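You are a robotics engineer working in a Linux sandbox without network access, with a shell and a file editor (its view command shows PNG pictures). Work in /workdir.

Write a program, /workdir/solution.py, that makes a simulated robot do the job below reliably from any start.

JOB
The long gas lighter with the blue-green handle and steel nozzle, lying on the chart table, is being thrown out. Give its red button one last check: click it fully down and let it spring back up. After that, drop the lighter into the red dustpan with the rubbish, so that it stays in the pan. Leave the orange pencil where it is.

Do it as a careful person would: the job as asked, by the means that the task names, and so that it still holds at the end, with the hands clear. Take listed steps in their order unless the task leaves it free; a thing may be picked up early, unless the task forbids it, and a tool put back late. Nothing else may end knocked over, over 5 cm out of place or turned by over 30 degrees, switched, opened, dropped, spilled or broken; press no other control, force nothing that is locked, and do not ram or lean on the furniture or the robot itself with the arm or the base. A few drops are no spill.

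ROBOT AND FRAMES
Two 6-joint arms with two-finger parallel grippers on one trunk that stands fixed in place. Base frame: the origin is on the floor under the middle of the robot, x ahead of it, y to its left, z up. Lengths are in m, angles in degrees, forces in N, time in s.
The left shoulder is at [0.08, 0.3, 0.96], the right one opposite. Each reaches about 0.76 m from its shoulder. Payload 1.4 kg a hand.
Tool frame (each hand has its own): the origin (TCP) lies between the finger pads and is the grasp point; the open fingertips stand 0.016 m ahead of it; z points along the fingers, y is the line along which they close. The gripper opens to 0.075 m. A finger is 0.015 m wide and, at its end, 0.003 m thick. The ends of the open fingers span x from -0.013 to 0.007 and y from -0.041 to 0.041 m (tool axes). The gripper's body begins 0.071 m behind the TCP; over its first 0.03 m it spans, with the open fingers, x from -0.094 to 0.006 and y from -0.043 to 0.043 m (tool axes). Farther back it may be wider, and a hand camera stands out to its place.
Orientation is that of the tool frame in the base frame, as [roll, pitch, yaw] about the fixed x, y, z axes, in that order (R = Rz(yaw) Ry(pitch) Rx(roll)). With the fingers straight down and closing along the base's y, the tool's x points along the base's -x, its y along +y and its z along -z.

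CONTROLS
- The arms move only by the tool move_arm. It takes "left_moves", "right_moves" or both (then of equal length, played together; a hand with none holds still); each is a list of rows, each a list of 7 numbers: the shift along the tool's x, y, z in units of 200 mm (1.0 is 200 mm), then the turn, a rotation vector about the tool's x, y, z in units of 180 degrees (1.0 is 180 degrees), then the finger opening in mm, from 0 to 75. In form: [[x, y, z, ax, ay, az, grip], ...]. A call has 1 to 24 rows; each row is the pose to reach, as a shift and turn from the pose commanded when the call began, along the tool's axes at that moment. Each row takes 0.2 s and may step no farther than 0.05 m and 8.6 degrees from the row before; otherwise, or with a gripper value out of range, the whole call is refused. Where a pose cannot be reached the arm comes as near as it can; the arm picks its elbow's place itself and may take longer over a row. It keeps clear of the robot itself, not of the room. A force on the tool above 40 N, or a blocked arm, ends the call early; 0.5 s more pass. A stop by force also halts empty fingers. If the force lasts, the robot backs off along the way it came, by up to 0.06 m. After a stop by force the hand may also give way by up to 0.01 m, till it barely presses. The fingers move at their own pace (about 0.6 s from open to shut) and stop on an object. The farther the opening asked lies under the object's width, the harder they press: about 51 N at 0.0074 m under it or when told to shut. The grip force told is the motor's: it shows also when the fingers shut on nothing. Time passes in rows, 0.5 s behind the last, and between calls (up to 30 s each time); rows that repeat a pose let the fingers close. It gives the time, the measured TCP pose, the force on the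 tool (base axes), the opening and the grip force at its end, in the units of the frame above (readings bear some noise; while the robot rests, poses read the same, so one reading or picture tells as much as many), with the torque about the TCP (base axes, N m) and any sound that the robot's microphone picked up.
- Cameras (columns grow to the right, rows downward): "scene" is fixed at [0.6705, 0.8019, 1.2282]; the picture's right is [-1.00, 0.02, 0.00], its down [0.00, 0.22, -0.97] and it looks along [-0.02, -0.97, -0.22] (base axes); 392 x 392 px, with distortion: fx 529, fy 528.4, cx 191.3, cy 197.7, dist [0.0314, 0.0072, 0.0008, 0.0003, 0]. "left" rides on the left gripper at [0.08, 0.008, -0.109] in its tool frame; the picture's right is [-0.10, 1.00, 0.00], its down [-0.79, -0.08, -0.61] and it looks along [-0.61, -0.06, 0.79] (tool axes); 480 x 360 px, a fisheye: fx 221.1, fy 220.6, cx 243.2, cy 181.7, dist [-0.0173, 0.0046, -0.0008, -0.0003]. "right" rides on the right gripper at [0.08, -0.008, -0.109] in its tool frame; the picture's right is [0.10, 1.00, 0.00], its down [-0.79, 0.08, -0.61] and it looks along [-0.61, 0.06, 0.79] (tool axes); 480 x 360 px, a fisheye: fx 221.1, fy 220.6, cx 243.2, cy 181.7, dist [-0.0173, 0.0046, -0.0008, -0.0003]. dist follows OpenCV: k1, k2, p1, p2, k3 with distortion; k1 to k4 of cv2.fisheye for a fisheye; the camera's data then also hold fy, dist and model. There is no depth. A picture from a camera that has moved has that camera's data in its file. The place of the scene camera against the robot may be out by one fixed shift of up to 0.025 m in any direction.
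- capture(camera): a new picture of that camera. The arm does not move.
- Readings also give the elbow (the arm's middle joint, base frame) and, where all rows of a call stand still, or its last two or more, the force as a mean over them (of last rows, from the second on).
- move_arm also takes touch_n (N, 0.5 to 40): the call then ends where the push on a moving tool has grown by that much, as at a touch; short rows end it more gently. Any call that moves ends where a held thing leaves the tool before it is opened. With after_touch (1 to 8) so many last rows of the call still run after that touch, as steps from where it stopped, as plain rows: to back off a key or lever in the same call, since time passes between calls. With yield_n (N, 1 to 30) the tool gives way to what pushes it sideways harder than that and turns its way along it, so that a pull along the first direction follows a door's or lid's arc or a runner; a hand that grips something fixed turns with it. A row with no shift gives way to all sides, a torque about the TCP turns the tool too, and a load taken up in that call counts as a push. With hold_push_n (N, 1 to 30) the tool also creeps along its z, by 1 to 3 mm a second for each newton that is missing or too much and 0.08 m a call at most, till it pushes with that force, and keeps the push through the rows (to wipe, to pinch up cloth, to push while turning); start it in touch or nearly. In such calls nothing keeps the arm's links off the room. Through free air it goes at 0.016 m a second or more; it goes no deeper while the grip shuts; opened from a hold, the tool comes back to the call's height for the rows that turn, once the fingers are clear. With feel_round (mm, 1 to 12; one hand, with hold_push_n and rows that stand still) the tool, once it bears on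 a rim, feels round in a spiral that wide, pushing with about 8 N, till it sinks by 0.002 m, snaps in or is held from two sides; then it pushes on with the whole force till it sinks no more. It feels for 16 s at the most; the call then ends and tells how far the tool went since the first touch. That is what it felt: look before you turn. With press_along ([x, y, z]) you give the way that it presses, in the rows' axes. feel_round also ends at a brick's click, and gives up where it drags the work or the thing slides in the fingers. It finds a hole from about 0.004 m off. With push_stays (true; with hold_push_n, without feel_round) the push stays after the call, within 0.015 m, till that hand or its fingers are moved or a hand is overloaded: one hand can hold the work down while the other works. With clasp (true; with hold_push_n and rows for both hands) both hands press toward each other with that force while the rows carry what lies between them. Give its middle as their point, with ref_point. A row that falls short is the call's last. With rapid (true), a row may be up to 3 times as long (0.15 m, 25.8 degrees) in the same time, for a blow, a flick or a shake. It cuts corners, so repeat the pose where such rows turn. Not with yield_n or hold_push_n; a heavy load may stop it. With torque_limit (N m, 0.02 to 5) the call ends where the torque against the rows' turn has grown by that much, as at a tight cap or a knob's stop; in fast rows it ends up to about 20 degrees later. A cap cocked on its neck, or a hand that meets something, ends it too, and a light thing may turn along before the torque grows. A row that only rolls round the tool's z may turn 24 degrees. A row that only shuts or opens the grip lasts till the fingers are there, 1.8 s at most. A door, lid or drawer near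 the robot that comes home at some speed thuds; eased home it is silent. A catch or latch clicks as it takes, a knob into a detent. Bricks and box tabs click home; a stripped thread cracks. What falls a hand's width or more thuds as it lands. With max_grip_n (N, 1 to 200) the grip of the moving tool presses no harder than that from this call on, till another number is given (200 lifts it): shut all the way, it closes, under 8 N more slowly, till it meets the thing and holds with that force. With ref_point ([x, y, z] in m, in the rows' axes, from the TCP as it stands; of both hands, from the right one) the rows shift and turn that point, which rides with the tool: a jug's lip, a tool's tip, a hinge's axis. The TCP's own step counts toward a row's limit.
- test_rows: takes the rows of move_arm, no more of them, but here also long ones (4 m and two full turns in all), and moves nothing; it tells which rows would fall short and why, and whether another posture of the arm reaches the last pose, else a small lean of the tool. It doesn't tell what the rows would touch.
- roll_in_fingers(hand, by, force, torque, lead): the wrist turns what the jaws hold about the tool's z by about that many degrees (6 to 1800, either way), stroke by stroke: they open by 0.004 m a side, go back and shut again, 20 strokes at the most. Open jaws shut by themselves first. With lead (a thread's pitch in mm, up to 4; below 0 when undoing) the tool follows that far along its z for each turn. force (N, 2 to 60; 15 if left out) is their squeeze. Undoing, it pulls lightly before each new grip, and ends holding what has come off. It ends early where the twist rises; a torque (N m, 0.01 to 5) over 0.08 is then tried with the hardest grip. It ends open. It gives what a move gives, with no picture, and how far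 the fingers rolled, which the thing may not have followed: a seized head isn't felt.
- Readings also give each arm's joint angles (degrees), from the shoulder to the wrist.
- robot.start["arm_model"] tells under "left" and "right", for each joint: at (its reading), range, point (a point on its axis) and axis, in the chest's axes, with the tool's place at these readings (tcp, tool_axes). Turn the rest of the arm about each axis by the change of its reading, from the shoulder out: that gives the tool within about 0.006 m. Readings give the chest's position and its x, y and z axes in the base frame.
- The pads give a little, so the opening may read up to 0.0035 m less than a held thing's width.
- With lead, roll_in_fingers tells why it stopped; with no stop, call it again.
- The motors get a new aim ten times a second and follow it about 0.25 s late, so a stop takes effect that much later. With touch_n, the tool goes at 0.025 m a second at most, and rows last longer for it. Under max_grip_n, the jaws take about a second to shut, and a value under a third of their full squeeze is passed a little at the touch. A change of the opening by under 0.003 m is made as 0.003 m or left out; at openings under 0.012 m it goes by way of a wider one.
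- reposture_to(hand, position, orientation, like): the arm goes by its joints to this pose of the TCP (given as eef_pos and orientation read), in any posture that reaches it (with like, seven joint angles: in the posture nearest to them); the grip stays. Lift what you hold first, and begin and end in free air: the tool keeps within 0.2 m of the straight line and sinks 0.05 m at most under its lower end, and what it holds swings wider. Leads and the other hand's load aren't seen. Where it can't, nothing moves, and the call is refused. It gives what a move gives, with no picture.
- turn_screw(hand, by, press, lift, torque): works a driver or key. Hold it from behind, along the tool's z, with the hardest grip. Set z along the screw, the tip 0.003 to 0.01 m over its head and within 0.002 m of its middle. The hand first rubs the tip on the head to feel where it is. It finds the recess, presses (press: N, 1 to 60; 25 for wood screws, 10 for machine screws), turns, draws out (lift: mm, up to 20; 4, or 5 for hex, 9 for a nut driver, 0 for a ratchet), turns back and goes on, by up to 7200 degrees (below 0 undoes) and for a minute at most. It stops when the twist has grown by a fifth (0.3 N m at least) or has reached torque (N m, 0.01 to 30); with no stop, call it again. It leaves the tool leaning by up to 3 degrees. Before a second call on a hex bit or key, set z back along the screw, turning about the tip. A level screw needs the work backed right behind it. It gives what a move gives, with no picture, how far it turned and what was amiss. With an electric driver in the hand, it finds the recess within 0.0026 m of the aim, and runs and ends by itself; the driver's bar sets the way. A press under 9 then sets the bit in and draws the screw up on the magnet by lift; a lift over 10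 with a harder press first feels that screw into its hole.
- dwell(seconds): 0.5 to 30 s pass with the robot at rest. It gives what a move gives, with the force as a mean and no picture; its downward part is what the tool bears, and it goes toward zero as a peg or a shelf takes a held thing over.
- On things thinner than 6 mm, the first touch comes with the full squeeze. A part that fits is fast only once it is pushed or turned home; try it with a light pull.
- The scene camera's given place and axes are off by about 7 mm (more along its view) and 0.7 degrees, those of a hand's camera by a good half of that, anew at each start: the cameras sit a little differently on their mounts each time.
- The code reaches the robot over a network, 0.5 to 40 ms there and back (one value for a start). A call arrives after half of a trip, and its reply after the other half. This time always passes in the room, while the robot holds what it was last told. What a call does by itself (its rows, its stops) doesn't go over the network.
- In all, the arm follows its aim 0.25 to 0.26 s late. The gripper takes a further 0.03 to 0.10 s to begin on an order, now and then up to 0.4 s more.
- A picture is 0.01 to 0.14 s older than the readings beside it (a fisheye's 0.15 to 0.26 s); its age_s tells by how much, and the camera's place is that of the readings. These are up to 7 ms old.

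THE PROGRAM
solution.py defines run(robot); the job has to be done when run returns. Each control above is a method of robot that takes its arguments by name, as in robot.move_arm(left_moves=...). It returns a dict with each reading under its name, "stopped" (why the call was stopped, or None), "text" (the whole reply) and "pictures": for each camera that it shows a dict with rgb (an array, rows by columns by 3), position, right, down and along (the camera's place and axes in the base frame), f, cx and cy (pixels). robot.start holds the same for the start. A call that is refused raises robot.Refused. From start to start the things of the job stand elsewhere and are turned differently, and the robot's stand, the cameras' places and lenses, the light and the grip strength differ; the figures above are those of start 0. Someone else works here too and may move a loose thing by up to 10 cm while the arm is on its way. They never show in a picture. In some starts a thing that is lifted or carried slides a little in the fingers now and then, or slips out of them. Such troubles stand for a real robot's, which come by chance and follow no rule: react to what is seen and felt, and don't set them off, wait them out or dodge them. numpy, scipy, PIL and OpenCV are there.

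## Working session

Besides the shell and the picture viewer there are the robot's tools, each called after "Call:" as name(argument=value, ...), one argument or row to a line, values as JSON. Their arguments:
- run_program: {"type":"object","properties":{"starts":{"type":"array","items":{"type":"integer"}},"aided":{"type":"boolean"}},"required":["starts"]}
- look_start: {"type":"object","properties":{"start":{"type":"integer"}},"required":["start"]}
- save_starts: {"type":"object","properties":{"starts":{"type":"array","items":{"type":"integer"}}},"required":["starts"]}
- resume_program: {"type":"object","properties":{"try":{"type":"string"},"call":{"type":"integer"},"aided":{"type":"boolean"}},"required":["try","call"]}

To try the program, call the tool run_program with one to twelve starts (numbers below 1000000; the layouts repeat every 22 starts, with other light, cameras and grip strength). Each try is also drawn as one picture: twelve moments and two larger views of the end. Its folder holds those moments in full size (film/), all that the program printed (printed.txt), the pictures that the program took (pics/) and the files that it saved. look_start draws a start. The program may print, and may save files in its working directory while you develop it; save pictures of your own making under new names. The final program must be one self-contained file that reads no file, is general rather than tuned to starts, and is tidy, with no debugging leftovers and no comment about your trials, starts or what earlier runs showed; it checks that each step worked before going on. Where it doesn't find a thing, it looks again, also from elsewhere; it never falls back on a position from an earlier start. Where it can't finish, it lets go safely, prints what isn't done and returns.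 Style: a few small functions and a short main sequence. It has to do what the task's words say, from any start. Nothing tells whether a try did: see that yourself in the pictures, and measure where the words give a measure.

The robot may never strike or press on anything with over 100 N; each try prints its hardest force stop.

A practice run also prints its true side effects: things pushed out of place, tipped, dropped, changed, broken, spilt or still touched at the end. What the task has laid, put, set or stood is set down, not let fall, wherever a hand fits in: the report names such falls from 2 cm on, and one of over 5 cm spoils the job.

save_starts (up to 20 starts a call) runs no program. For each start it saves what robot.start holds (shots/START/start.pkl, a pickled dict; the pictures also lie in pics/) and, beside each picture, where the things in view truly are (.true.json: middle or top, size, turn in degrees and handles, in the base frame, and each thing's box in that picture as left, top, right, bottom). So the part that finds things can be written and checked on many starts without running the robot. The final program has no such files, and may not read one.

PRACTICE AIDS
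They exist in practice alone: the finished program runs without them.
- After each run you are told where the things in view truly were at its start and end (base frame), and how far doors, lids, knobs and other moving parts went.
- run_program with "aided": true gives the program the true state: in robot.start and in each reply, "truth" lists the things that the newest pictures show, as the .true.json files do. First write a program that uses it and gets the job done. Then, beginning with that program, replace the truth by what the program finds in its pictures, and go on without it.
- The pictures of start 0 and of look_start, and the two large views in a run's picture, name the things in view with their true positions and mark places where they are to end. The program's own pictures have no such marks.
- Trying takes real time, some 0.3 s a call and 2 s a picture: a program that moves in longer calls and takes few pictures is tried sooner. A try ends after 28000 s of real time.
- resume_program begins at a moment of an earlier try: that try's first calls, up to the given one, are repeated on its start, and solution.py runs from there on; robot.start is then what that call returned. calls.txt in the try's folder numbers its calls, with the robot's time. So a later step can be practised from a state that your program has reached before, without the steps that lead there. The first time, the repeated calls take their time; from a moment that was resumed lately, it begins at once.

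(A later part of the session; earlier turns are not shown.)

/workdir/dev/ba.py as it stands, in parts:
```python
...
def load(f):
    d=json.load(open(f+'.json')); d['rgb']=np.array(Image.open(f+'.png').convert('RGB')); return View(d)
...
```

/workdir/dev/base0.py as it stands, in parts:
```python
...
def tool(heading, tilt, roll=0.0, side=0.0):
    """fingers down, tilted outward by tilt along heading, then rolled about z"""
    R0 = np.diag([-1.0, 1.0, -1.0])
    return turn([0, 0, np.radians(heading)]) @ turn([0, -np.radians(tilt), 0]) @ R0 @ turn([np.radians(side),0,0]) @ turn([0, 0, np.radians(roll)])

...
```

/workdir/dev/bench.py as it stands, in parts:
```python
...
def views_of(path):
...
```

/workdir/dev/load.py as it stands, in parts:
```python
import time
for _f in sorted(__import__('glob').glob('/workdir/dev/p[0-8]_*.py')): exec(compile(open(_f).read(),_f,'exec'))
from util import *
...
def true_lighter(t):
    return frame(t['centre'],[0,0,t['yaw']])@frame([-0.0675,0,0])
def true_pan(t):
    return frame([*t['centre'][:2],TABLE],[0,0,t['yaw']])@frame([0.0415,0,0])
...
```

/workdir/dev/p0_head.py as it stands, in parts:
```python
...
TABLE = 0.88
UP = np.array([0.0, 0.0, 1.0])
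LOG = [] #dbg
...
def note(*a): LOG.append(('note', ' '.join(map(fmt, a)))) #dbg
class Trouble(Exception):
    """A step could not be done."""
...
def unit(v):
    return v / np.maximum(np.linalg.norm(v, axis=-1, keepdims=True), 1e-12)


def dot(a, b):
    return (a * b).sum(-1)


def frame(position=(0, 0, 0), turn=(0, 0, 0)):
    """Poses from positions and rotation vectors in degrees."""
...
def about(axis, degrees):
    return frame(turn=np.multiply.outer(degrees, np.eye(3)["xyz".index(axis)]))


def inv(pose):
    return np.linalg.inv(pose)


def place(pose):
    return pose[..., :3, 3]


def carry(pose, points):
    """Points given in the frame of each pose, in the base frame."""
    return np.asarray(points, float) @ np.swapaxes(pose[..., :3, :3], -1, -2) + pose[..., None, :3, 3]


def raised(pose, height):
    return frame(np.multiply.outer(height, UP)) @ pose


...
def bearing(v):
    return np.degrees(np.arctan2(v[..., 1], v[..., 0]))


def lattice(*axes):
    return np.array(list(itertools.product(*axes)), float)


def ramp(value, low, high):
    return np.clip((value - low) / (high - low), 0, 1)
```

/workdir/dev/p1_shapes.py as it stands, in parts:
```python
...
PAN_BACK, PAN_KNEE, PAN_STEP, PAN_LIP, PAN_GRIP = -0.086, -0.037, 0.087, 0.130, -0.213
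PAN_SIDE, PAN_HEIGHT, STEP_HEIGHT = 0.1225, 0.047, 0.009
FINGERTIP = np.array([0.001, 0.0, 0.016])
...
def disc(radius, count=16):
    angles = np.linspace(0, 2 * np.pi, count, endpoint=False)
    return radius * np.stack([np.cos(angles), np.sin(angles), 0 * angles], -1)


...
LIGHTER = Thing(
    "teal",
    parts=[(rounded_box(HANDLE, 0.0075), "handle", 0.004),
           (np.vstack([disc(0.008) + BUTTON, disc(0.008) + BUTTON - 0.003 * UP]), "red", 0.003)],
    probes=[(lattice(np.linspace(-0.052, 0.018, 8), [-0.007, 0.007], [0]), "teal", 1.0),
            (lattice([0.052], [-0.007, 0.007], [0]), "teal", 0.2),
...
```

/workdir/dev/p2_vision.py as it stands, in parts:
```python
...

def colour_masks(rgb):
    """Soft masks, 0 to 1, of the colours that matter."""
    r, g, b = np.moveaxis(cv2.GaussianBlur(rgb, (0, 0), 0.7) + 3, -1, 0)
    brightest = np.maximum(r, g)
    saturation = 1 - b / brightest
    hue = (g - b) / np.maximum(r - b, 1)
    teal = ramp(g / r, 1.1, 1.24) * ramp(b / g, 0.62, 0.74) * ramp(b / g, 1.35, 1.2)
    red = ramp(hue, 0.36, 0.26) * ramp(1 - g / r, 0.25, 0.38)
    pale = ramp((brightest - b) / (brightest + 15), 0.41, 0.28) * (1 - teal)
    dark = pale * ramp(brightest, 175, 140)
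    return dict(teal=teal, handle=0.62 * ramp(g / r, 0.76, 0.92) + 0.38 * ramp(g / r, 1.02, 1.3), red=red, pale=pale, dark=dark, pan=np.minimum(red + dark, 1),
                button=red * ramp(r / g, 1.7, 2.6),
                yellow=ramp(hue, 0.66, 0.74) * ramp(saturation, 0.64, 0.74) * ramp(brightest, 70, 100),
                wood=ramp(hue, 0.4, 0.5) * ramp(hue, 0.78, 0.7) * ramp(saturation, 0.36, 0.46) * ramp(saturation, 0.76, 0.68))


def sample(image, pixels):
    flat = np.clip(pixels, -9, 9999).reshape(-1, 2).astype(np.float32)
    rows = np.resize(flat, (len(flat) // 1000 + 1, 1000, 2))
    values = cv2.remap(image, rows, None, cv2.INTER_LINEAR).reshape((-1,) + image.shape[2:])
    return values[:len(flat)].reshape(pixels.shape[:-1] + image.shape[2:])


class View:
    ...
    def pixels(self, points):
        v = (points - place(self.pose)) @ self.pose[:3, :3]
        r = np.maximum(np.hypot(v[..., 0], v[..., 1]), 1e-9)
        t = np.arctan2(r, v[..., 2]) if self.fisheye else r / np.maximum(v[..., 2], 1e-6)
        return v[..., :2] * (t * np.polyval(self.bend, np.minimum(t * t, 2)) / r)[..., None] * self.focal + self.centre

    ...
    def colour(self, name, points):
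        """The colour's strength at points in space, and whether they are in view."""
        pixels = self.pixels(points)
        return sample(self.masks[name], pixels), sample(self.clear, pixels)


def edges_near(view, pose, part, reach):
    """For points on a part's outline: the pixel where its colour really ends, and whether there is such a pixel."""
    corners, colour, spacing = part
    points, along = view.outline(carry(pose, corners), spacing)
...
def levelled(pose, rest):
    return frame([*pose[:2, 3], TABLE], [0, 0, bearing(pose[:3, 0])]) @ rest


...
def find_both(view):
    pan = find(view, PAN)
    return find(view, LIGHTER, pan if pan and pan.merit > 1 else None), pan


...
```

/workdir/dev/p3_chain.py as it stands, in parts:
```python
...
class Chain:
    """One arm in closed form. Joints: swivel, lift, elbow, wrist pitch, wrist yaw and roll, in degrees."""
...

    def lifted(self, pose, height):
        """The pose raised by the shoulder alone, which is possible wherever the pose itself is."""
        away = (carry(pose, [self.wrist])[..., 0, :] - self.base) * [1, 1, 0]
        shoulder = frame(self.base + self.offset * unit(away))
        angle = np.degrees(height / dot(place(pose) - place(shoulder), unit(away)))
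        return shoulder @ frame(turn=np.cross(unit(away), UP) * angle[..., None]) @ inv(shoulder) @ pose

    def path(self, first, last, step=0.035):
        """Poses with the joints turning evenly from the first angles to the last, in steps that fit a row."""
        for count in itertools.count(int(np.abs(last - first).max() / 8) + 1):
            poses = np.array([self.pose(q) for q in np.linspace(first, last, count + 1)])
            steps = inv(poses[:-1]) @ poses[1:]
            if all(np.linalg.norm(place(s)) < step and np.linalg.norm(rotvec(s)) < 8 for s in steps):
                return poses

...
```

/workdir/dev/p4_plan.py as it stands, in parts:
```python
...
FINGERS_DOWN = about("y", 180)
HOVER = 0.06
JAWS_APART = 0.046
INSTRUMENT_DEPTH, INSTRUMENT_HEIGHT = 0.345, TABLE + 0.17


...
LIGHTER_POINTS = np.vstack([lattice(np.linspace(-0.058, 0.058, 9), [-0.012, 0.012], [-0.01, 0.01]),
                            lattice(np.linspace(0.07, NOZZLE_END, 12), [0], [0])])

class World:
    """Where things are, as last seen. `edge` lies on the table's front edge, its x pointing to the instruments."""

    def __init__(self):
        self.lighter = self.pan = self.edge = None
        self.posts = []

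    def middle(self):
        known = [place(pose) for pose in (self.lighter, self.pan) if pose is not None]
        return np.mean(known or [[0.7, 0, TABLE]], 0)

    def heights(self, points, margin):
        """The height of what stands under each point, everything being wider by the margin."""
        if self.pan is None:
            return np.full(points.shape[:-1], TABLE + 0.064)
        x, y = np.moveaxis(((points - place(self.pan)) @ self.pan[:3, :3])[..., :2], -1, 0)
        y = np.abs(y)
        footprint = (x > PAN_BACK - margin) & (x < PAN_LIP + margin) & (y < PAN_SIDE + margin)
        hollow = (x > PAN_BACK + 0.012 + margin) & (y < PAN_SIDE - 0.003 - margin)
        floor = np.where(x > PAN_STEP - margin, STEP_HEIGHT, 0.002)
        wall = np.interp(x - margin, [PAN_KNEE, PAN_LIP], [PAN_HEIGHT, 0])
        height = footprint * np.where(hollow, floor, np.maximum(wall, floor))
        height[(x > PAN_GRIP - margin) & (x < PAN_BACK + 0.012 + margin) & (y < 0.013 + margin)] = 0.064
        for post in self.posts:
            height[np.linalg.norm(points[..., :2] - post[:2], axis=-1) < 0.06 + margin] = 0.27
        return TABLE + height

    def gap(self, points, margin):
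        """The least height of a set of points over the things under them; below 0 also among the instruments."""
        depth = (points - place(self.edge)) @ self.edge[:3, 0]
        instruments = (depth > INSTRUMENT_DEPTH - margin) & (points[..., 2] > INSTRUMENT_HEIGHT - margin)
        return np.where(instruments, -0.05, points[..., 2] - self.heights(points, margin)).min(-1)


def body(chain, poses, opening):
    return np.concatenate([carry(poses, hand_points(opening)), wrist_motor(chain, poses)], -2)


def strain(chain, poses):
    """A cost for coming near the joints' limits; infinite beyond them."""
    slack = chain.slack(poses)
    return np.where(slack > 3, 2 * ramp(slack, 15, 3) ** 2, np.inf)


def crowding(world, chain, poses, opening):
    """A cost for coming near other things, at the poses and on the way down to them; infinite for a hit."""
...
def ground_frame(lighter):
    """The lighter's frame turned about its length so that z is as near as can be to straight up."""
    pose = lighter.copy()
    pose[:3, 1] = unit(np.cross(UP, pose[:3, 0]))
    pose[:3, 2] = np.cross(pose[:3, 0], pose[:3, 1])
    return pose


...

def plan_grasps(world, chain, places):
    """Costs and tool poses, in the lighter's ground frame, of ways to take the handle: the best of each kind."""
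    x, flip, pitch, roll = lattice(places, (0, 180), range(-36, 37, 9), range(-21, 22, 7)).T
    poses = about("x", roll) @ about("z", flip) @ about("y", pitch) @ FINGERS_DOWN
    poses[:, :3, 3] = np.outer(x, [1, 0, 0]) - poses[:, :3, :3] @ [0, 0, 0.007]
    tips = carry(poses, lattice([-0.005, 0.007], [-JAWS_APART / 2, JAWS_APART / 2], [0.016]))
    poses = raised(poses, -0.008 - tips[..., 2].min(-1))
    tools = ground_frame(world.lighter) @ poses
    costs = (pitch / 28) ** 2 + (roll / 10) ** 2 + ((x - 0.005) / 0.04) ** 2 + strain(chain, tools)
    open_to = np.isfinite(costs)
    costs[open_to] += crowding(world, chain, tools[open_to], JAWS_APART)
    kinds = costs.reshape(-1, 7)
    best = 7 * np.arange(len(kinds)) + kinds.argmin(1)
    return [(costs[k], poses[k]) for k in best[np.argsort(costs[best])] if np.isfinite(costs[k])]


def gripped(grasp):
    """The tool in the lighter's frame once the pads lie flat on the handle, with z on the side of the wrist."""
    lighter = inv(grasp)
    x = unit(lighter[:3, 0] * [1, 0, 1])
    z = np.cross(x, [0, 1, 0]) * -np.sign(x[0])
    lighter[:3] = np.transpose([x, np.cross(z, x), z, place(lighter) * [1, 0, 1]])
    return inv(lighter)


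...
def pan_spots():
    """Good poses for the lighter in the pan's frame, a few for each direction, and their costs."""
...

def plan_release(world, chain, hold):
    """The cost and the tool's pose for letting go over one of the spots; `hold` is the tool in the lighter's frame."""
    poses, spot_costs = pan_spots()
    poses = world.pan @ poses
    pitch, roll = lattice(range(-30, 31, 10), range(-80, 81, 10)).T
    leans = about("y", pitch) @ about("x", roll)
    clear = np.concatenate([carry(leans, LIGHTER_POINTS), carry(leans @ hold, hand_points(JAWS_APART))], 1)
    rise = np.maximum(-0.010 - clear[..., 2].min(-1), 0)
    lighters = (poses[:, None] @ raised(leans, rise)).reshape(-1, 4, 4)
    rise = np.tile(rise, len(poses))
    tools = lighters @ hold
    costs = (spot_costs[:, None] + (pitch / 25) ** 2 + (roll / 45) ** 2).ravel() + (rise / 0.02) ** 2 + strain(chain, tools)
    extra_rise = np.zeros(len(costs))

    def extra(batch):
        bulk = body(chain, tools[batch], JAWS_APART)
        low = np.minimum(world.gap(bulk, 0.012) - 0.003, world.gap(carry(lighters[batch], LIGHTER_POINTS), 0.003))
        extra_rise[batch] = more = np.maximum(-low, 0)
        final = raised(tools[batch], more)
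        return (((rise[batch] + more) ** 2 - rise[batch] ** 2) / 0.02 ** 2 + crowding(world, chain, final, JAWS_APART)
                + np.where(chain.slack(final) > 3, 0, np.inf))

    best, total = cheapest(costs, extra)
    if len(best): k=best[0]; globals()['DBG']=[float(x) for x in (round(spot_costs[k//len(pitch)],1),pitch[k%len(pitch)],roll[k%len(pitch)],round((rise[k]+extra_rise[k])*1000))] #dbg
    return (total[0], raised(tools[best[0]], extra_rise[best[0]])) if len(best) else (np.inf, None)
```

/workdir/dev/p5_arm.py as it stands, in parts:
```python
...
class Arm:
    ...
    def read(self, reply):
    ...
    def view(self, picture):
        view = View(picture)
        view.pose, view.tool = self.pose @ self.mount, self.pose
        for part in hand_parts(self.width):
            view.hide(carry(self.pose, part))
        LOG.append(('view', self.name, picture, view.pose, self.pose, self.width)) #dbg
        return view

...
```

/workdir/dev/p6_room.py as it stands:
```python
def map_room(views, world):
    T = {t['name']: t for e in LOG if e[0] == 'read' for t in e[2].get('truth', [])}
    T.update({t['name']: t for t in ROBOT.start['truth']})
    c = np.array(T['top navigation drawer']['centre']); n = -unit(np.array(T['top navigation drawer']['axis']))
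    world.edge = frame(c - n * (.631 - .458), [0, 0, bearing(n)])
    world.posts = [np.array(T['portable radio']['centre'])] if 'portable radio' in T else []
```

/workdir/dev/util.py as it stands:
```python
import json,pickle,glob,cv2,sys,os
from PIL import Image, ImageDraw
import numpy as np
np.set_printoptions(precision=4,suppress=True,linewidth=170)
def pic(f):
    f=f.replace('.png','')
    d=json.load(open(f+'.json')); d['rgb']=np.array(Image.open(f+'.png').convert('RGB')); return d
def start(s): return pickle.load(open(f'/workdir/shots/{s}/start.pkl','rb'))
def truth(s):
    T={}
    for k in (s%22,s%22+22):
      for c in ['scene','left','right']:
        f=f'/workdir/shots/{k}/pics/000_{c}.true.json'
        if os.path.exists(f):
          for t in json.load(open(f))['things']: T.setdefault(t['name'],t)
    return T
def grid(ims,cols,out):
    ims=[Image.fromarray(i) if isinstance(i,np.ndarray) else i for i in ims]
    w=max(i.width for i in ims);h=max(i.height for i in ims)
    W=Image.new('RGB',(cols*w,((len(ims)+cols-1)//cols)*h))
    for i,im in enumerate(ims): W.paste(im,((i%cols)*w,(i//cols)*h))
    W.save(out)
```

View /tmp/z.png

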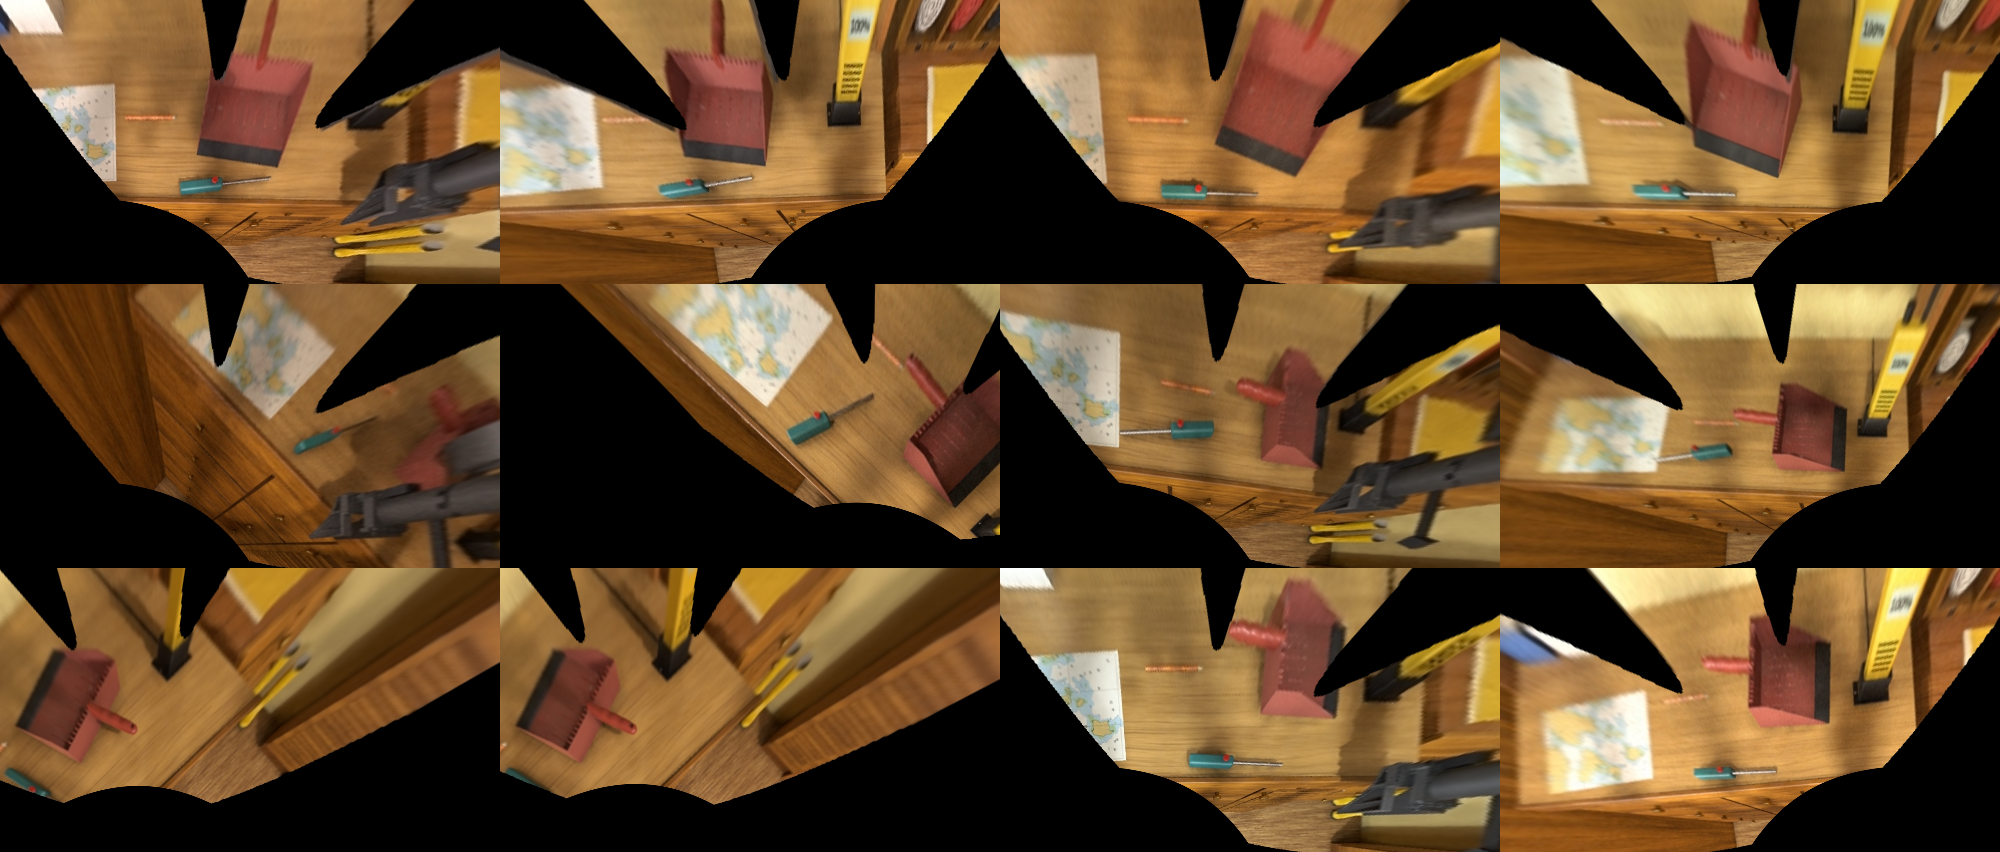

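```bash
cd /workdir/dev && cat > btn.py <<'EOF'
import pickle,glob,sys,numpy as np
for path in sorted(sum([glob.glob(f'/workdir/runs/{a}*/log.pkl') for a in sys.argv[1:]],[])):
    L=pickle.load(open(path,'rb')); o=[]; last=None
    for e in L:
        if e[0]=='read': last=e
        if e[0]=='note' and e[1].startswith('bear'):
            b=[t for t in last[2].get('truth',[]) if t['name']=='lighter button']
            o.append(f"{float(e[1].split()[1]):.0f}/{last[2][last[1]+'_wrist_force'][2]:.0f}:{1000*b[0]['now']:.1f}" if b else '?')
    print(path.split('/')[-2],' '.join(o))
EOF
python btn.py 007 008
```

```text
007_start0 7/11:1.7 14/19:3.0 21/24:3.0 28/31:3.0 30/34:3.0
008_start1 7/14:2.5 14/22:3.0 21/26:3.0 28/35:3.0
008_start2 7/11:1.8 14/19:3.0 21/24:3.0 28/31:3.0 30/34:3.0
008_start3 7/10:1.2 14/15:2.9 21/22:3.0 28/29:3.0 32/35:3.0
008_start4 7/9:0.9 14/16:3.0 21/23:3.0 28/31:3.0 30/29:3.0 34/35:3.0
008_start5 7/12:1.9 14/17:3.0 21/26:3.0 28/31:3.0 30/32:3.0
008_start6 7/12:1.7 14/18:3.0 21/22:3.0 28/30:3.0 31/34:3.0
```

```bash
cd /workdir/dev && cat > t20.py <<'EOF'
exec(open('bench.py').read().split("if __name__")[0])
ims=[]
xs=np.arange(0.95,0.25,-0.003); ys=np.arange(0.6,-0.6,-0.003)
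G=np.stack([*np.meshgrid(xs,ys,indexing='ij'),np.full((len(xs),len(ys)),TABLE)],-1)
for run,idx in (('007_start0',(1,)),('008_start2',(3,)),('008_start3',(8,)),('008_start4',(1,))):
    V=views_of(f'/workdir/runs/{run}/log.pkl')
    for i in idx:
        v=V[i]; u=v.pixels(G); c=sample(v.clear,u)[...,None]
        rgb=cv2.GaussianBlur(v.rgb,(0,0),.7)+3
        r,g,b=np.moveaxis(sample(rgb,u),-1,0)+1e-3
        ims.append((sample(v.rgb,u)*c).astype(np.uint8))
        for f,lo,hi in ((g/r,.5,.9),(b/r,.1,.6)):
            ims.append((cv2.applyColorMap((255*ramp(f,lo,hi)).astype(np.uint8),cv2.COLORMAP_JET)[...,::-1]*c).astype(np.uint8))
        ims.append((np.stack([sample(v.masks['yellow'],u),sample(v.masks['dark'],u),sample(v.masks['wood'],u)],-1)*255*c).astype(np.uint8))
grid(ims,4,'/tmp/z.png')
EOF
python t20.py
```

```text
(no output)
```

View /tmp/z.png

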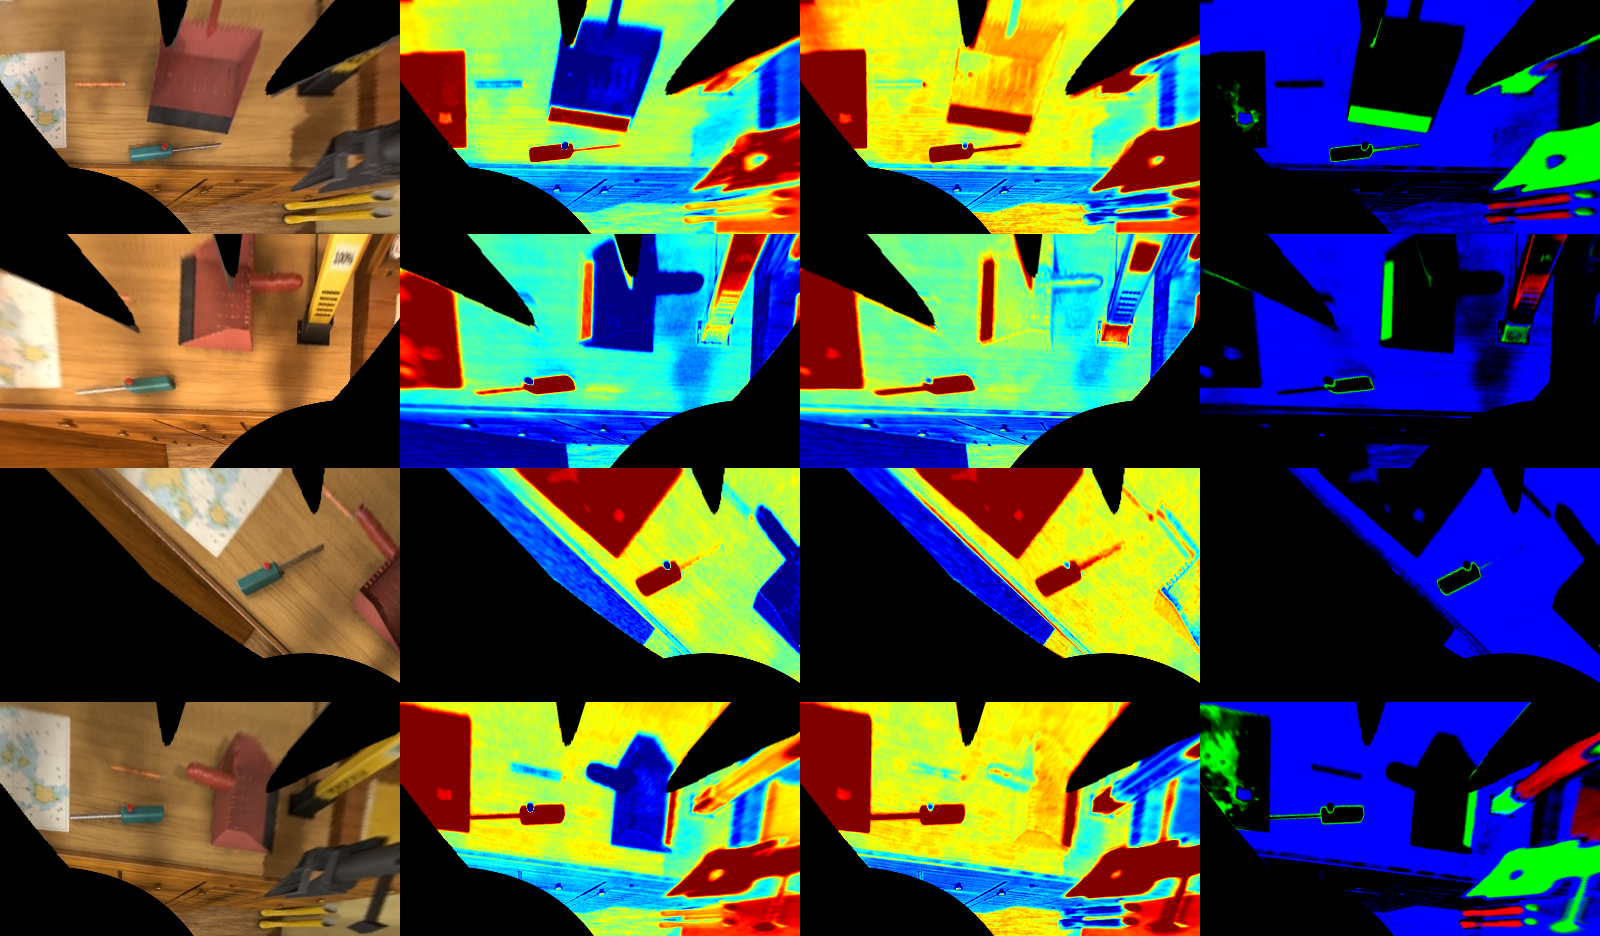

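```bash
cd /workdir/dev && python - <<'EOF'
s=open('p2_vision.py').read()
a=s.index('def colour_masks'); b=s.index('def sample')
s=s[:a]+'''def colour_masks(rgb):
    """Soft masks, 0 to 1, of the colours that matter, and each pixel's tint."""
    r, g, b = np.moveaxis(cv2.GaussianBlur(rgb, (0, 0), 0.7) + 3, -1, 0)
    brightest = np.maximum(r, g)
    teal = ramp(g / r, 1.1, 1.24) * ramp(b / g, 0.62, 0.74) * ramp(b / g, 1.35, 1.2)
    red = ramp((g - b) / np.maximum(r - b, 1), 0.36, 0.26) * ramp(g / r, 0.75, 0.62)
    pale = ramp((brightest - b) / (brightest + 15), 0.41, 0.28) * (1 - teal)
    dark = pale * ramp(brightest, 175, 140)
    return dict(teal=teal, red=red, pale=pale, dark=dark, tint=np.dstack([g / r, b / r]),
                handle=0.62 * ramp(g / r, 0.76, 0.92) + 0.38 * ramp(g / r, 1.02, 1.3),
                button=red * ramp(r / g, 1.7, 2.6),
                pan=np.minimum(red + dark, 1),
                yellow=ramp((g - b) / r, 0.42, 0.5) * ramp(g / r, 0.66, 0.72))


'''+s[b:]
open('p2_vision.py','w').write(s)
EOF
cat > p2b_room.py <<'EOF'
def mark_table(view, things):
    """Add masks of the bare table top, by its tint round the things on it, and of the redder wood of its rim."""
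    ring = np.vstack([place(thing) + disc(radius, 40) for thing in things for radius in (0.04, 0.08, 0.16)])
    tints, clear = view.colour("tint", ring)
    wooden = tints[(clear > 0.5) & (np.abs(tints[:, 0] - tints[:, 1] - 0.32) < 0.1) & (tints[:, 0] < 0.86)]
    excess = view.masks["tint"] - np.median(wooden if len(wooden) else tints, 0)
    view.masks["bare"] = ramp(np.abs(excess[..., 0]), 0.065, 0.035) * ramp(np.abs(excess[..., 1]), 0.11, 0.07)
    view.masks["rim"] = ramp(excess[..., 0], -0.02, -0.06) * ramp(excess[..., 1], -0.02, -0.08)


def strength(view, colour, points):
    value, clear = view.colour(colour, points)
    return (value * clear).mean(-1)


def find_edge(view, things):
    """The visible length and the pose of the table's front edge, its x pointing to the instruments."""
    heading, distance = lattice(range(-70, 71, 2), np.arange(0.25, 0.66, 0.005)).T
    edges = about("z", heading) @ frame(np.outer(distance, [1, 0, 0]) + TABLE * UP)
    places = carry(inv(edges), [place(thing) for thing in things])
    edges = (edges @ frame(places.mean(1) * [0, 1, 0]))[(np.abs(places[..., 0] - 0.22) < 0.23).all(1)]
    strip = carry(edges, lattice(np.linspace(-0.5, 0.5, 41), (0.006, 0.016, 0.03, -0.006, -0.016, -0.03), [0])[:, [1, 0, 2]])
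    strip = strip.reshape(len(edges), -1, 2, 3, 3)
    length = (strength(view, "bare", strip[:, :, 0]) * strength(view, "rim", strip[:, :, 1])).mean(-1)
    return length.max(), edges[length.argmax()]


def find_radio(view, edge):
    """The likeness and the place of the best match for a yellow upright on a dark foot."""
    spots = carry(edge, lattice(np.arange(0.1, 0.4, 0.01), np.arange(-0.7, 0.7, 0.01), [0]))
    body, foot = (spots[:, None] + np.outer(heights, UP) for heights in ((0.05, 0.07, 0.09, 0.11, 0.13), (0.005, 0.02)))
    likeness = strength(view, "yellow", body) * (1 + strength(view, "dark", foot) - strength(view, "yellow", foot))
    return likeness.max(), spots[likeness.argmax()]


EOF
sed -i "s/p\[0-8\]_\*/p[0-8]*_*/" load.py
cat > t21.py <<'EOF'
exec(open('bench.py').read().split("if __name__")[0])
def one(path):
    o=[]; V=[(i,v) for i,v in enumerate(views_of(path)) if (v.tool[2,3]>1.1 and v.width>.07)]
    T=truth(int(path.split('start')[1].split('/')[0]))
    T.update(V[-1][1].truth)
    dr=T['top navigation drawer']; n=-unit(np.array(dr['axis'])); E=frame(np.array(dr['centre'])-n*(.631-.458),[0,0,bearing(n)])
    for i,v in V[:int(os.environ.get('N',4))]:
        things=[s.level for s in find_both(v) if s]
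        if not things: continue
        t0=time.time(); mark_table(v,things); l,e=find_edge(v,things); k,r=find_radio(v,e); d=inv(E)@e
        R=T.get('portable radio')
        o.append(f"{path.split('/')[-2]} {i} {v.name[0]} n{len(things)} edge {l:.2f} {1000*d[0,3]:.0f}mm {bearing(d[:3,0]):.0f}deg | radio {k:.2f} {(1000*(r-R['centre'])[:2]).round() if R else r}")
    return '\n'.join(o)
if __name__=='__main__':
    with mp.Pool(2) as P: print('\n'.join(P.map(one,sorted(sum([glob.glob(f'/workdir/runs/{a}*/log.pkl') for a in sys.argv[1:]],[])))))
EOF
N=7 python t21.py 007 008
```

```text
007_start0 1 l n2 edge 0.50 0mm -2deg | radio 0.89 [-135. -276.]
007_start0 3 r n2 edge 0.61 -20mm 4deg | radio 2.00 [-16.  46.]
008_start1 1 l n2 edge 0.48 30mm -2deg | radio 1.13 [ 32. -76.]
008_start1 3 r n2 edge 0.50 19mm 2deg | radio 2.00 [10. 26.]
008_start1 16 r n2 edge 0.54 32mm 0deg | radio 2.00 [20. 27.]
008_start1 17 r n2 edge 0.53 33mm -2deg | radio 2.00 [21. 27.]
008_start2 1 l n2 edge 0.52 40mm 6deg | radio 0.78 [  63. -259.]
008_start2 3 r n2 edge 0.54 14mm -2deg | radio 1.54 [-11.  35.]
008_start3 1 l n1 edge 0.55 -8mm -1deg | radio 1.58 [-15.  55.]
008_start3 3 r n1 edge 0.48 7mm 1deg | radio 0.00 [-161.   13.]
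008_start3 4 r n1 edge 0.39 12mm 1deg | radio 0.00 [-158.    9.]
008_start3 5 l n1 edge 0.74 7mm -1deg | radio 2.00 [-4. 45.]
008_start3 6 r n1 edge 0.36 3mm -1deg | radio 0.00 [-178.   37.]
008_start3 7 l n1 edge 0.54 -8mm -1deg | radio 0.00 [-207.   23.]
008_start3 8 r n2 edge 0.33 15mm 1deg | radio 2.00 [25. 25.]
008_start4 1 l n2 edge 0.58 8mm -8deg | radio 1.82 [-80.  58.]
008_start4 3 r n2 edge 0.56 -23mm -2deg | radio 2.00 [-87.   9.]
008_start4 18 r n2 edge 0.49 -23mm -2deg | radio 2.00 [-91.  16.]
008_start5 6 l n2 edge 0.23 18mm -1deg | radio 1.69 [ 1. -1.]
008_start5 8 l n1 edge 0.29 16mm -1deg | radio 2.00 [-13.  -2.]
008_start6 1 l n2 edge 0.44 17mm 0deg | radio 1.48 [ 15. -33.]
008_start6 3 r n2 edge 0.44 -6mm 8deg | radio 2.00 [17. 23.]
```

```bash
cd /workdir/dev && cat > moved.py <<'EOF'
import pickle,glob,sys,numpy as np
for path in sorted(sum([glob.glob(f'/workdir/runs/{a}*/log.pkl') for a in sys.argv[1:]],[])):
    L=pickle.load(open(path,'rb')); last={}; note=''
    for e in L:
        if e[0]=='note': note=e[1][:40]
        if e[0]=='read':
            held=e[2][e[1]+'_gripper_width']
            for t in e[2].get('truth',[]):
                if 'size' not in t: continue
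                n=t['name']; c=np.array(t['centre'])
                if n in last and np.linalg.norm(c-last[n][0])>0.008 and not (n.startswith('long') and (0.02<held<0.035 or c[2]>0.91 or last[n][0][2]>0.91)):
                    print(path.split('/')[-2],f"t={e[2]['time']}",n,last[n][0],last[n][1],'->',c,t['yaw'],t['tilt'],'|',e[1],e[2][e[1]+'_eef_pos'],note)
                last[n]=(c,t['yaw'])
EOF
python moved.py 007 008; python -c "
exec(open('util.py').read())
print(truth(4)['portable radio'])
L=pickle.load(open('/workdir/runs/008_start4/log.pkl','rb'))
print([t['centre'] for e in L if e[0]=='read' for t in e[2].get('truth',[]) if 'radio' in t['name']][::10])"
```

```text
008_start3 t=102.6 long gas lighter [ 0.621 -0.251  0.892] -66.0 -> [ 0.649 -0.242  0.892] -67.0 0 | right [0.6046, -0.1879, 0.9202] before grip [ 7.3  9.  35.4] [ 2.8 -1.6 
008_start3 t=162.6 long gas lighter [ 0.652 -0.243  0.892] -68.0 -> [ 0.661 -0.246  0.892] -69.0 0 | right [0.637, -0.1835, 0.9345] tip 0.01 [ 7.4  6.3 30.4] want [9.5 2.8 
008_start3 t=166.1 long gas lighter [ 0.664 -0.246  0.892] -69.0 -> [ 0.681 -0.243  0.892] -70.0 0 | right [0.6382, -0.186, 0.92] before grip [ 4.5  9.1 37.7] [ 0.9 -2.  
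008_start3 t=168.5 long gas lighter [ 0.677 -0.245  0.896] -70.0 -> [ 0.664 -0.245  0.894] -73.0 90 | right [0.6182, -0.1867, 0.9024] before grip [ 4.5  9.1 37.7] [ 0.9 -2.  
{'name': 'portable radio', 'centre': [0.7, -0.35, 1.015], 'size': [0.058, 0.038, 0.24], 'yaw': -90.0, 'tilt': 0, 'foot_top_z': [0.895, 1.135], 'box': [126, 135, 141, 212]}
[[0.7, -0.35, 1.015], [0.7, -0.35, 1.015], [0.7, -0.35, 1.015], [0.7, -0.35, 1.015], [0.7, -0.35, 1.015], [0.7, -0.35, 1.015], [0.7, -0.35, 1.015]]
```

```bash
cd /workdir/dev && rm p6_room.py && git init -q . 2>/dev/null; python - <<'EOF'
s=open('p3_chain.py').read()
a=s.index('    def lifted'); b=s.index('    def path')
s=s[:a]+'''    def lifted(self, pose, height):
        """The pose raised straight up, leaning as a turn of the shoulder would make it, so that it stays in reach."""
        away = unit((carry(pose, [self.wrist])[..., 0, :] - self.base) * [1, 1, 0])
        angle = np.degrees(height / dot(place(pose) - self.base, away))
        return frame(place(pose) + height * UP, np.cross(away, UP) * angle[..., None]) @ frame(-place(pose)) @ pose

'''+s[b:]
open('p3_chain.py','w').write(s)

s=open('p1_shapes.py').read()
s=s.replace("PAN_SIDE, PAN_HEIGHT, STEP_HEIGHT = 0.1225, 0.047, 0.009","PAN_SIDE, PAN_HEIGHT, PAN_TOP, STEP_HEIGHT = 0.1225, 0.047, 0.064, 0.009")
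open('p1_shapes.py','w').write(s)

s=open('p2_vision.py').read()
s=s.replace('''        return sample(self.masks[name], pixels), sample(self.clear, pixels)
''','''        return sample(self.masks[name], pixels), sample(self.clear, pixels)

    def share(self, name, points):
        """The share of each set of points that is seen to have the colour."""
        return np.multiply(*self.colour(name, points)).mean(-1)
''')
open('p2_vision.py','w').write(s)
EOF
cat > p2b_room.py <<'EOF'
def mark_table(view, things):
    """Add masks of the bare table top, known by its tint round the things on it, of clutter and of the redder rim."""
    ring = np.vstack([place(thing) + disc(radius, 40) for thing in things for radius in (0.04, 0.08, 0.16)])
    tints, clear = view.colour("tint", ring)
    wooden = tints[(clear > 0.5) & (np.abs(tints[:, 0] - tints[:, 1] - 0.32) < 0.1) & (tints[:, 0] < 0.86)]
    green, blue = np.moveaxis(view.masks["tint"] - np.median(wooden if len(wooden) else tints, 0), -1, 0)
    bare = ramp(np.abs(green), 0.065, 0.035) * ramp(np.abs(blue), 0.11, 0.07)
    view.masks.update(bare=bare, clutter=cv2.dilate(1 - bare, np.ones((9, 9))),
                      rim=ramp(green, -0.02, -0.06) * ramp(blue, -0.02, -0.08))


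def find_edge(view, things):
    """The visible length and the pose of the table's front edge, its x pointing across the table."""
    heading, distance = lattice(range(-70, 71, 2), np.arange(0.25, 0.66, 0.005)).T
    edges = about("z", heading) @ frame(np.outer(distance, [1, 0, 0]) + TABLE * UP)
    places = carry(inv(edges), [place(thing) for thing in things])
    edges = edges @ frame(places.mean(1) * [0, 1, 0])
    strip = lattice([0], np.linspace(-0.5, 0.5, 41), [0])[:, None] + lattice((0.006, 0.016, 0.03), [0], [0])
    top, rim = (view.share(colour, carry(edges[:, None], strip * [side, 1, 1])) for colour, side in (("bare", 1), ("rim", -1)))
    lengths = (top * rim).mean(-1) * (np.abs(places[..., 0] - 0.22) < 0.23).all(1)
    return lengths.max(), edges[lengths.argmax()]


def find_radio(view, edge):
    """The likeness and the place of the best match for a yellow upright on a dark foot."""
    spots = carry(edge, lattice(np.arange(0.1, 0.4, 0.01), np.arange(-0.7, 0.7, 0.01), [0]))
    faces = spots[:, None] - 0.02 * unit((spots[:, None] - place(view.pose)) * [1, 1, 0])
    body, foot = (faces + np.outer(heights, UP) for heights in ((0.05, 0.07, 0.09, 0.11, 0.13), (0.005, 0.02)))
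    likeness = view.share("yellow", body) * (1 + view.share("dark", foot) - view.share("yellow", foot))
    return likeness.max(), spots[likeness.argmax()]


EOF
python - <<'EOF'
s=open('/workdir/dev/p4_plan.py').read()
s=s.replace("HOVER = 0.06","HOVER = 0.08")
a=s.index('class World'); b=s.index('def body')
s=s[:a]+'''class World:
    """Where things are, as last seen, and a picture of the whole table."""

    def __init__(self):
        self.lighter = self.pan = self.edge = self.radio = self.overview = None

    def middle(self):
        """The place to look at: between the things, or straight ahead while neither has been seen."""
        known = [place(pose) for pose in (self.lighter, self.pan) if pose is not None]
        return np.mean(known or [[0.7, 0, TABLE]], 0)

    def depth(self, points):
        """How far points lie behind the table's front edge."""
        return (points - place(self.edge)) @ self.edge[:3, 0]

    def pan_heights(self, points, margin):
        """The pan's height under each point, all its parts being wider by the margin."""
        x, y = np.moveaxis(((points - place(self.pan)) @ self.pan[:3, :3])[..., :2], -1, 0)
        y = np.abs(y)
        footprint = (x > PAN_BACK - margin) & (x < PAN_LIP + margin) & (y < PAN_SIDE + margin)
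        hollow = (x > PAN_BACK + 0.012 + margin) & (y < PAN_SIDE - 0.003 - margin)
        grip = (x > PAN_GRIP - margin) & (x < PAN_BACK + 0.012 + margin) & (y < 0.013 + margin)
        floor = np.where(x > PAN_STEP - margin, STEP_HEIGHT, 0.002)
        wall = np.interp(x - margin, [PAN_KNEE, PAN_LIP], [PAN_HEIGHT, 0])
        return np.where(grip, PAN_TOP, footprint * np.where(hollow, floor, np.maximum(wall, floor)))

    def gap(self, points, margin):
        """The least height of a set of points over the things under them; below 0 also among the instruments."""
        gaps = points[..., 2] - TABLE
        barred = np.zeros(gaps.shape, bool)
        if self.edge is not None:
            barred |= (self.depth(points) > INSTRUMENT_DEPTH - margin) & (gaps > INSTRUMENT_HEIGHT - margin)
        if self.radio is not None:
            barred |= (np.linalg.norm((points - self.radio)[..., :2], axis=-1) < RADIO_RADIUS + margin) & (gaps < RADIO_HEIGHT)
        if self.pan is not None:
            gaps = gaps - self.pan_heights(points, margin)
        return np.where(barred, -0.05, gaps).min(-1)


'''+s[b:]
s=s.replace("INSTRUMENT_DEPTH, INSTRUMENT_HEIGHT = 0.345, TABLE + 0.17\n","INSTRUMENT_DEPTH, INSTRUMENT_HEIGHT = 0.345, 0.17\nRADIO_RADIUS, RADIO_HEIGHT = 0.06, 0.29\nRELAY_COST = 5\n")
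a=s.index('def plan_grasps'); b=s.index('def gripped')
s=s[:a]+'''def grasps(places):
    """Tool poses on the handle, in the lighter's ground frame, and their costs: a row of rolls for each hold."""
    x, flip, pitch, roll = lattice(places, (0, 180), range(-36, 37, 9), range(-21, 22, 7)).T
    poses = about("x", roll) @ about("z", flip) @ about("y", pitch) @ FINGERS_DOWN
    poses[:, :3, 3] = np.outer(x, [1, 0, 0]) - poses[:, :3, :3] @ [0, 0, 0.007]
    tips = carry(poses, lattice([-0.005, 0.007], [-JAWS_APART / 2, JAWS_APART / 2], [0.016]))
    costs = (pitch / 28) ** 2 + (roll / 10) ** 2 + ((x - 0.005) / 0.04) ** 2
    return raised(poses, -0.008 - tips[..., 2].min(-1)).reshape(-1, 7, 4, 4), costs.reshape(-1, 7)


def plan_grasps(world, chain, places):
    """The cost and the best tool pose of each hold that the arm can take on the lighter as it lies."""
    poses, costs = grasps(places)
    tools = ground_frame(world.lighter) @ poses
    costs = costs + strain(chain, tools)
    in_reach = np.isfinite(costs)
    costs[in_reach] += crowding(world, chain, tools[in_reach], JAWS_APART)
    return [(row.min(), rolls[row.argmin()]) for row, rolls in zip(costs, poses) if np.isfinite(row.min())]


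'''+s[b:]
s=s.replace('''def plan_release(world, chain, hold):
    """The cost and the tool's pose for letting go over one of the spots; `hold` is the tool in the lighter's frame."""
    poses, spot_costs = pan_spots()
    poses = world.pan @ poses
''','''def plan_release(world, chain, hold, spots=None):
    """The cost and the tool's pose for letting go in the pan or at other spots; `hold` is the tool in the lighter's frame."""
    poses, spot_costs = spots or (world.pan @ pan_spots()[0], pan_spots()[1])
''')
s=s.rstrip()+'''


def table_spots(world, arms):
    """Free poses for the lighter on the table, and the cost of bringing it to the pan from each."""
    grid = lattice(np.arange(0.06, 0.2, 0.025), np.arange(-0.3, 0.31, 0.025), range(0, 360, 15))
    spots = world.edge @ frame(grid * [1, 1, 0] + 0.014 * UP, grid * [0, 0, 1])
    points = carry(spots, LIGHTER_POINTS)
    spots = spots[(world.gap(points, 0.035) > 0.003) & (world.depth(points).min(-1) > 0.04)]
    onward = np.full(len(spots), np.inf)
    for arm, (poses, costs) in itertools.product(arms, zip(*grasps([0.005]))):
        taking = (costs + strain(arm.chain, spots[:, None] @ poses)).min(-1)
        onward = np.minimum(onward, taking + plan_release(world, arm.chain, gripped(poses[3]))[0])
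    footprint = lattice(np.linspace(-0.07, 0.2, 16), [-0.025, 0, 0.025], [-0.014])
    costs = RELAY_COST + onward + 20 * world.overview.share("clutter", carry(spots, footprint))
    best = np.argsort(costs)[:400]
    return spots[best], costs[best]


def plan_carry(world, arms, options):
    """Of options (cost, arm, grasp), the best arm, grasp and pose for letting go: in the pan, or else on the way to it."""
    best = np.inf, None, None, None
    for relay in (False, True):
        spots = table_spots(world, arms) if relay else None
        for cost, arm, grasp in sorted(options, key=lambda option: option[0]):
            if cost + relay * RELAY_COST < best[0]:
                more, release = plan_release(world, arm.chain, gripped(grasp), spots)
                if cost + more < best[0]: keep = arm.name, relay, cost + more, cost, 'spot/pitch/roll/rise', DBG, 'tilts', np.degrees(np.arccos(-grasp[2, 2])), np.degrees(np.arccos(-release[2, 2])), 'x', 1000 * grasp[0, 3] #dbg
                best = min(best, (cost + more, arm, grasp, release), key=lambda plan: plan[0])
        if best[0] < 2 * RELAY_COST:
            break
    if best[1] is None:
        raise Trouble("no hand can bring the lighter to the pan")
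    note('CARRY plan', *keep) #dbg
    return best[1:]


'''
open('/workdir/dev/p4_plan.py','w').write(s)
EOF
cat > t7.py <<'EOF'
exec(open('load.py').read())
import multiprocessing as mp, types
def world_of(s):
    T=truth(s); w=World(); w.lighter=true_lighter(T['long gas lighter']); w.pan=true_pan(T['dustpan'])
    dr=T['top navigation drawer']; n=-unit(np.array(dr['axis'])); w.edge=frame(np.array(dr['centre'])-n*(.631-.458),[0,0,bearing(n)])
    w.edge=w.edge@frame([0,carry(inv(w.edge),[w.middle()])[0,1],0]); w.edge[2,3]=TABLE
    w.radio=np.array(T['portable radio']['centre']) if 'portable radio' in T else None
    w.overview=types.SimpleNamespace(share=lambda c,p:np.zeros(len(p)))
    return w
d=start(0); A=[types.SimpleNamespace(name=h,chain=Chain(d['arm_model'][h],np.array(d['chest position']))) for h in('left','right')]
def one(s):
    w=world_of(s); t0=time.time(); line=f'{s:2d} '
    for k in range(3):
        arm,G,R=plan_carry(w,A,[(c,a,g) for a in A for c,g in plan_grasps(w,a.chain,(-0.03,0.005,0.035))])
        line+=LOG[-1][1]+f' {time.time()-t0:.0f}s'
        if 'True' not in LOG[-1][1]: break
        L=R@inv(gripped(G)); w.lighter=levelled(L,LIGHTER.rests[0]); line+=f' -> {place(L).round(2)} {bearing(L[:3,0]):.0f}\n     '
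    return line
if __name__=='__main__':
    with mp.Pool(2) as P: print('\n'.join(P.map(one,eval(sys.argv[1]),1)))
EOF
python t7.py "[4,5,6,8,11,13,16,17]"
```

```text
 4 CARRY plan left False 9.06 1.18 spot/pitch/roll/rise (3.00 -20.00 70.00 24.00) tilts 11.38 68.23 x 36.10 4s
 5 CARRY plan left True 12.17 0.93 spot/pitch/roll/rise (11.20 0.00 0.00 0.00) tilts 27.00 27.00 x 8.18 16s -> [0.21 0.59 0.89] 150
     CARRY plan left False 6.24 1.65 spot/pitch/roll/rise (0.80 -20.00 0.00 19.00) tilts 36.00 56.00 x 0.89 45s
 6 CARRY plan right False 6.41 2.22 spot/pitch/roll/rise (2.20 0.00 40.00 14.00) tilts 36.00 51.70 x 39.11 5s
 8 CARRY plan left True 23.18 0.98 spot/pitch/roll/rise (22.00 0.00 -10.00 2.00) tilts 18.00 20.51 x 37.16 9s -> [0.52 0.37 0.9 ] 90
     CARRY plan left True 12.86 0.45 spot/pitch/roll/rise (10.90 -10.00 40.00 15.00) tilts 18.00 48.41 x 2.84 30s -> [ 0.52 -0.16  0.91] -90
     CARRY plan right False 5.85 1.56 spot/pitch/roll/rise (0.80 -30.00 0.00 28.00) tilts 19.27 48.00 x 2.84 36s
11 CARRY plan left True 7.83 0.41 spot/pitch/roll/rise (7.40 0.00 -10.00 2.00) tilts 18.00 20.51 x 7.16 6s -> [ 0.47 -0.04  0.9 ] 90
     CARRY plan right False 2.35 0.41 spot/pitch/roll/rise (0.80 -10.00 30.00 15.00) tilts 18.00 40.76 x 2.84 9s
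13 CARRY plan right False 10.05 4.51 spot/pitch/roll/rise (2.00 10.00 40.00 29.00) tilts 38.28 59.45 x 39.11 8s
16 CARRY plan left True 10.17 2.22 spot/pitch/roll/rise (8.00 0.00 0.00 0.00) tilts 36.00 36.00 x 39.11 6s -> [0.52 0.03 0.89] 90
     CARRY plan right False 4.91 2.39 spot/pitch/roll/rise (2.10 0.00 0.00 0.00) tilts 27.83 27.00 x -33.18 9s
17 CARRY plan left False 7.54 2.22 spot/pitch/roll/rise (2.00 0.00 -50.00 25.00) tilts 36.00 58.67 x 39.11 1s
```

```bash
cd /workdir/dev && sed -i 's/zip(\*grasps(\[0.005\]))/zip(*grasps([-0.03, 0.035]))/; s/best = np.argsort(costs)\[:400\]/best = np.argsort(costs)[:900]/' p4_plan.py && python t7.py "[8,5,11,16]"
```

```text
 8 CARRY plan left True 18.37 0.93 spot/pitch/roll/rise (17.40 0.00 -10.00 2.00) tilts 27.00 28.66 x 8.18 15s -> [0.54 0.14 0.9 ] 75
     CARRY plan right False 11.18 6.83 spot/pitch/roll/rise (1.50 -10.00 0.00 19.00) tilts 40.95 46.00 x -34.11 44s
 5 CARRY plan left False 12.96 0.93 spot/pitch/roll/rise (7.80 0.00 50.00 33.00) tilts 27.00 55.06 x 8.18 29s
11 CARRY plan left True 8.54 0.41 spot/pitch/roll/rise (8.10 0.00 -10.00 2.00) tilts 18.00 20.51 x 7.16 11s -> [ 0.47 -0.04  0.9 ] 90
     CARRY plan right False 2.35 0.41 spot/pitch/roll/rise (0.80 -10.00 30.00 15.00) tilts 18.00 40.76 x 2.84 14s
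16 CARRY plan left True 11.95 2.22 spot/pitch/roll/rise (9.70 0.00 0.00 0.00) tilts 36.00 36.00 x 39.11 12s -> [0.52 0.03 0.89] 90
     CARRY plan right False 4.91 2.39 spot/pitch/roll/rise (2.10 0.00 0.00 0.00) tilts 27.83 27.00 x -33.18 15s
```

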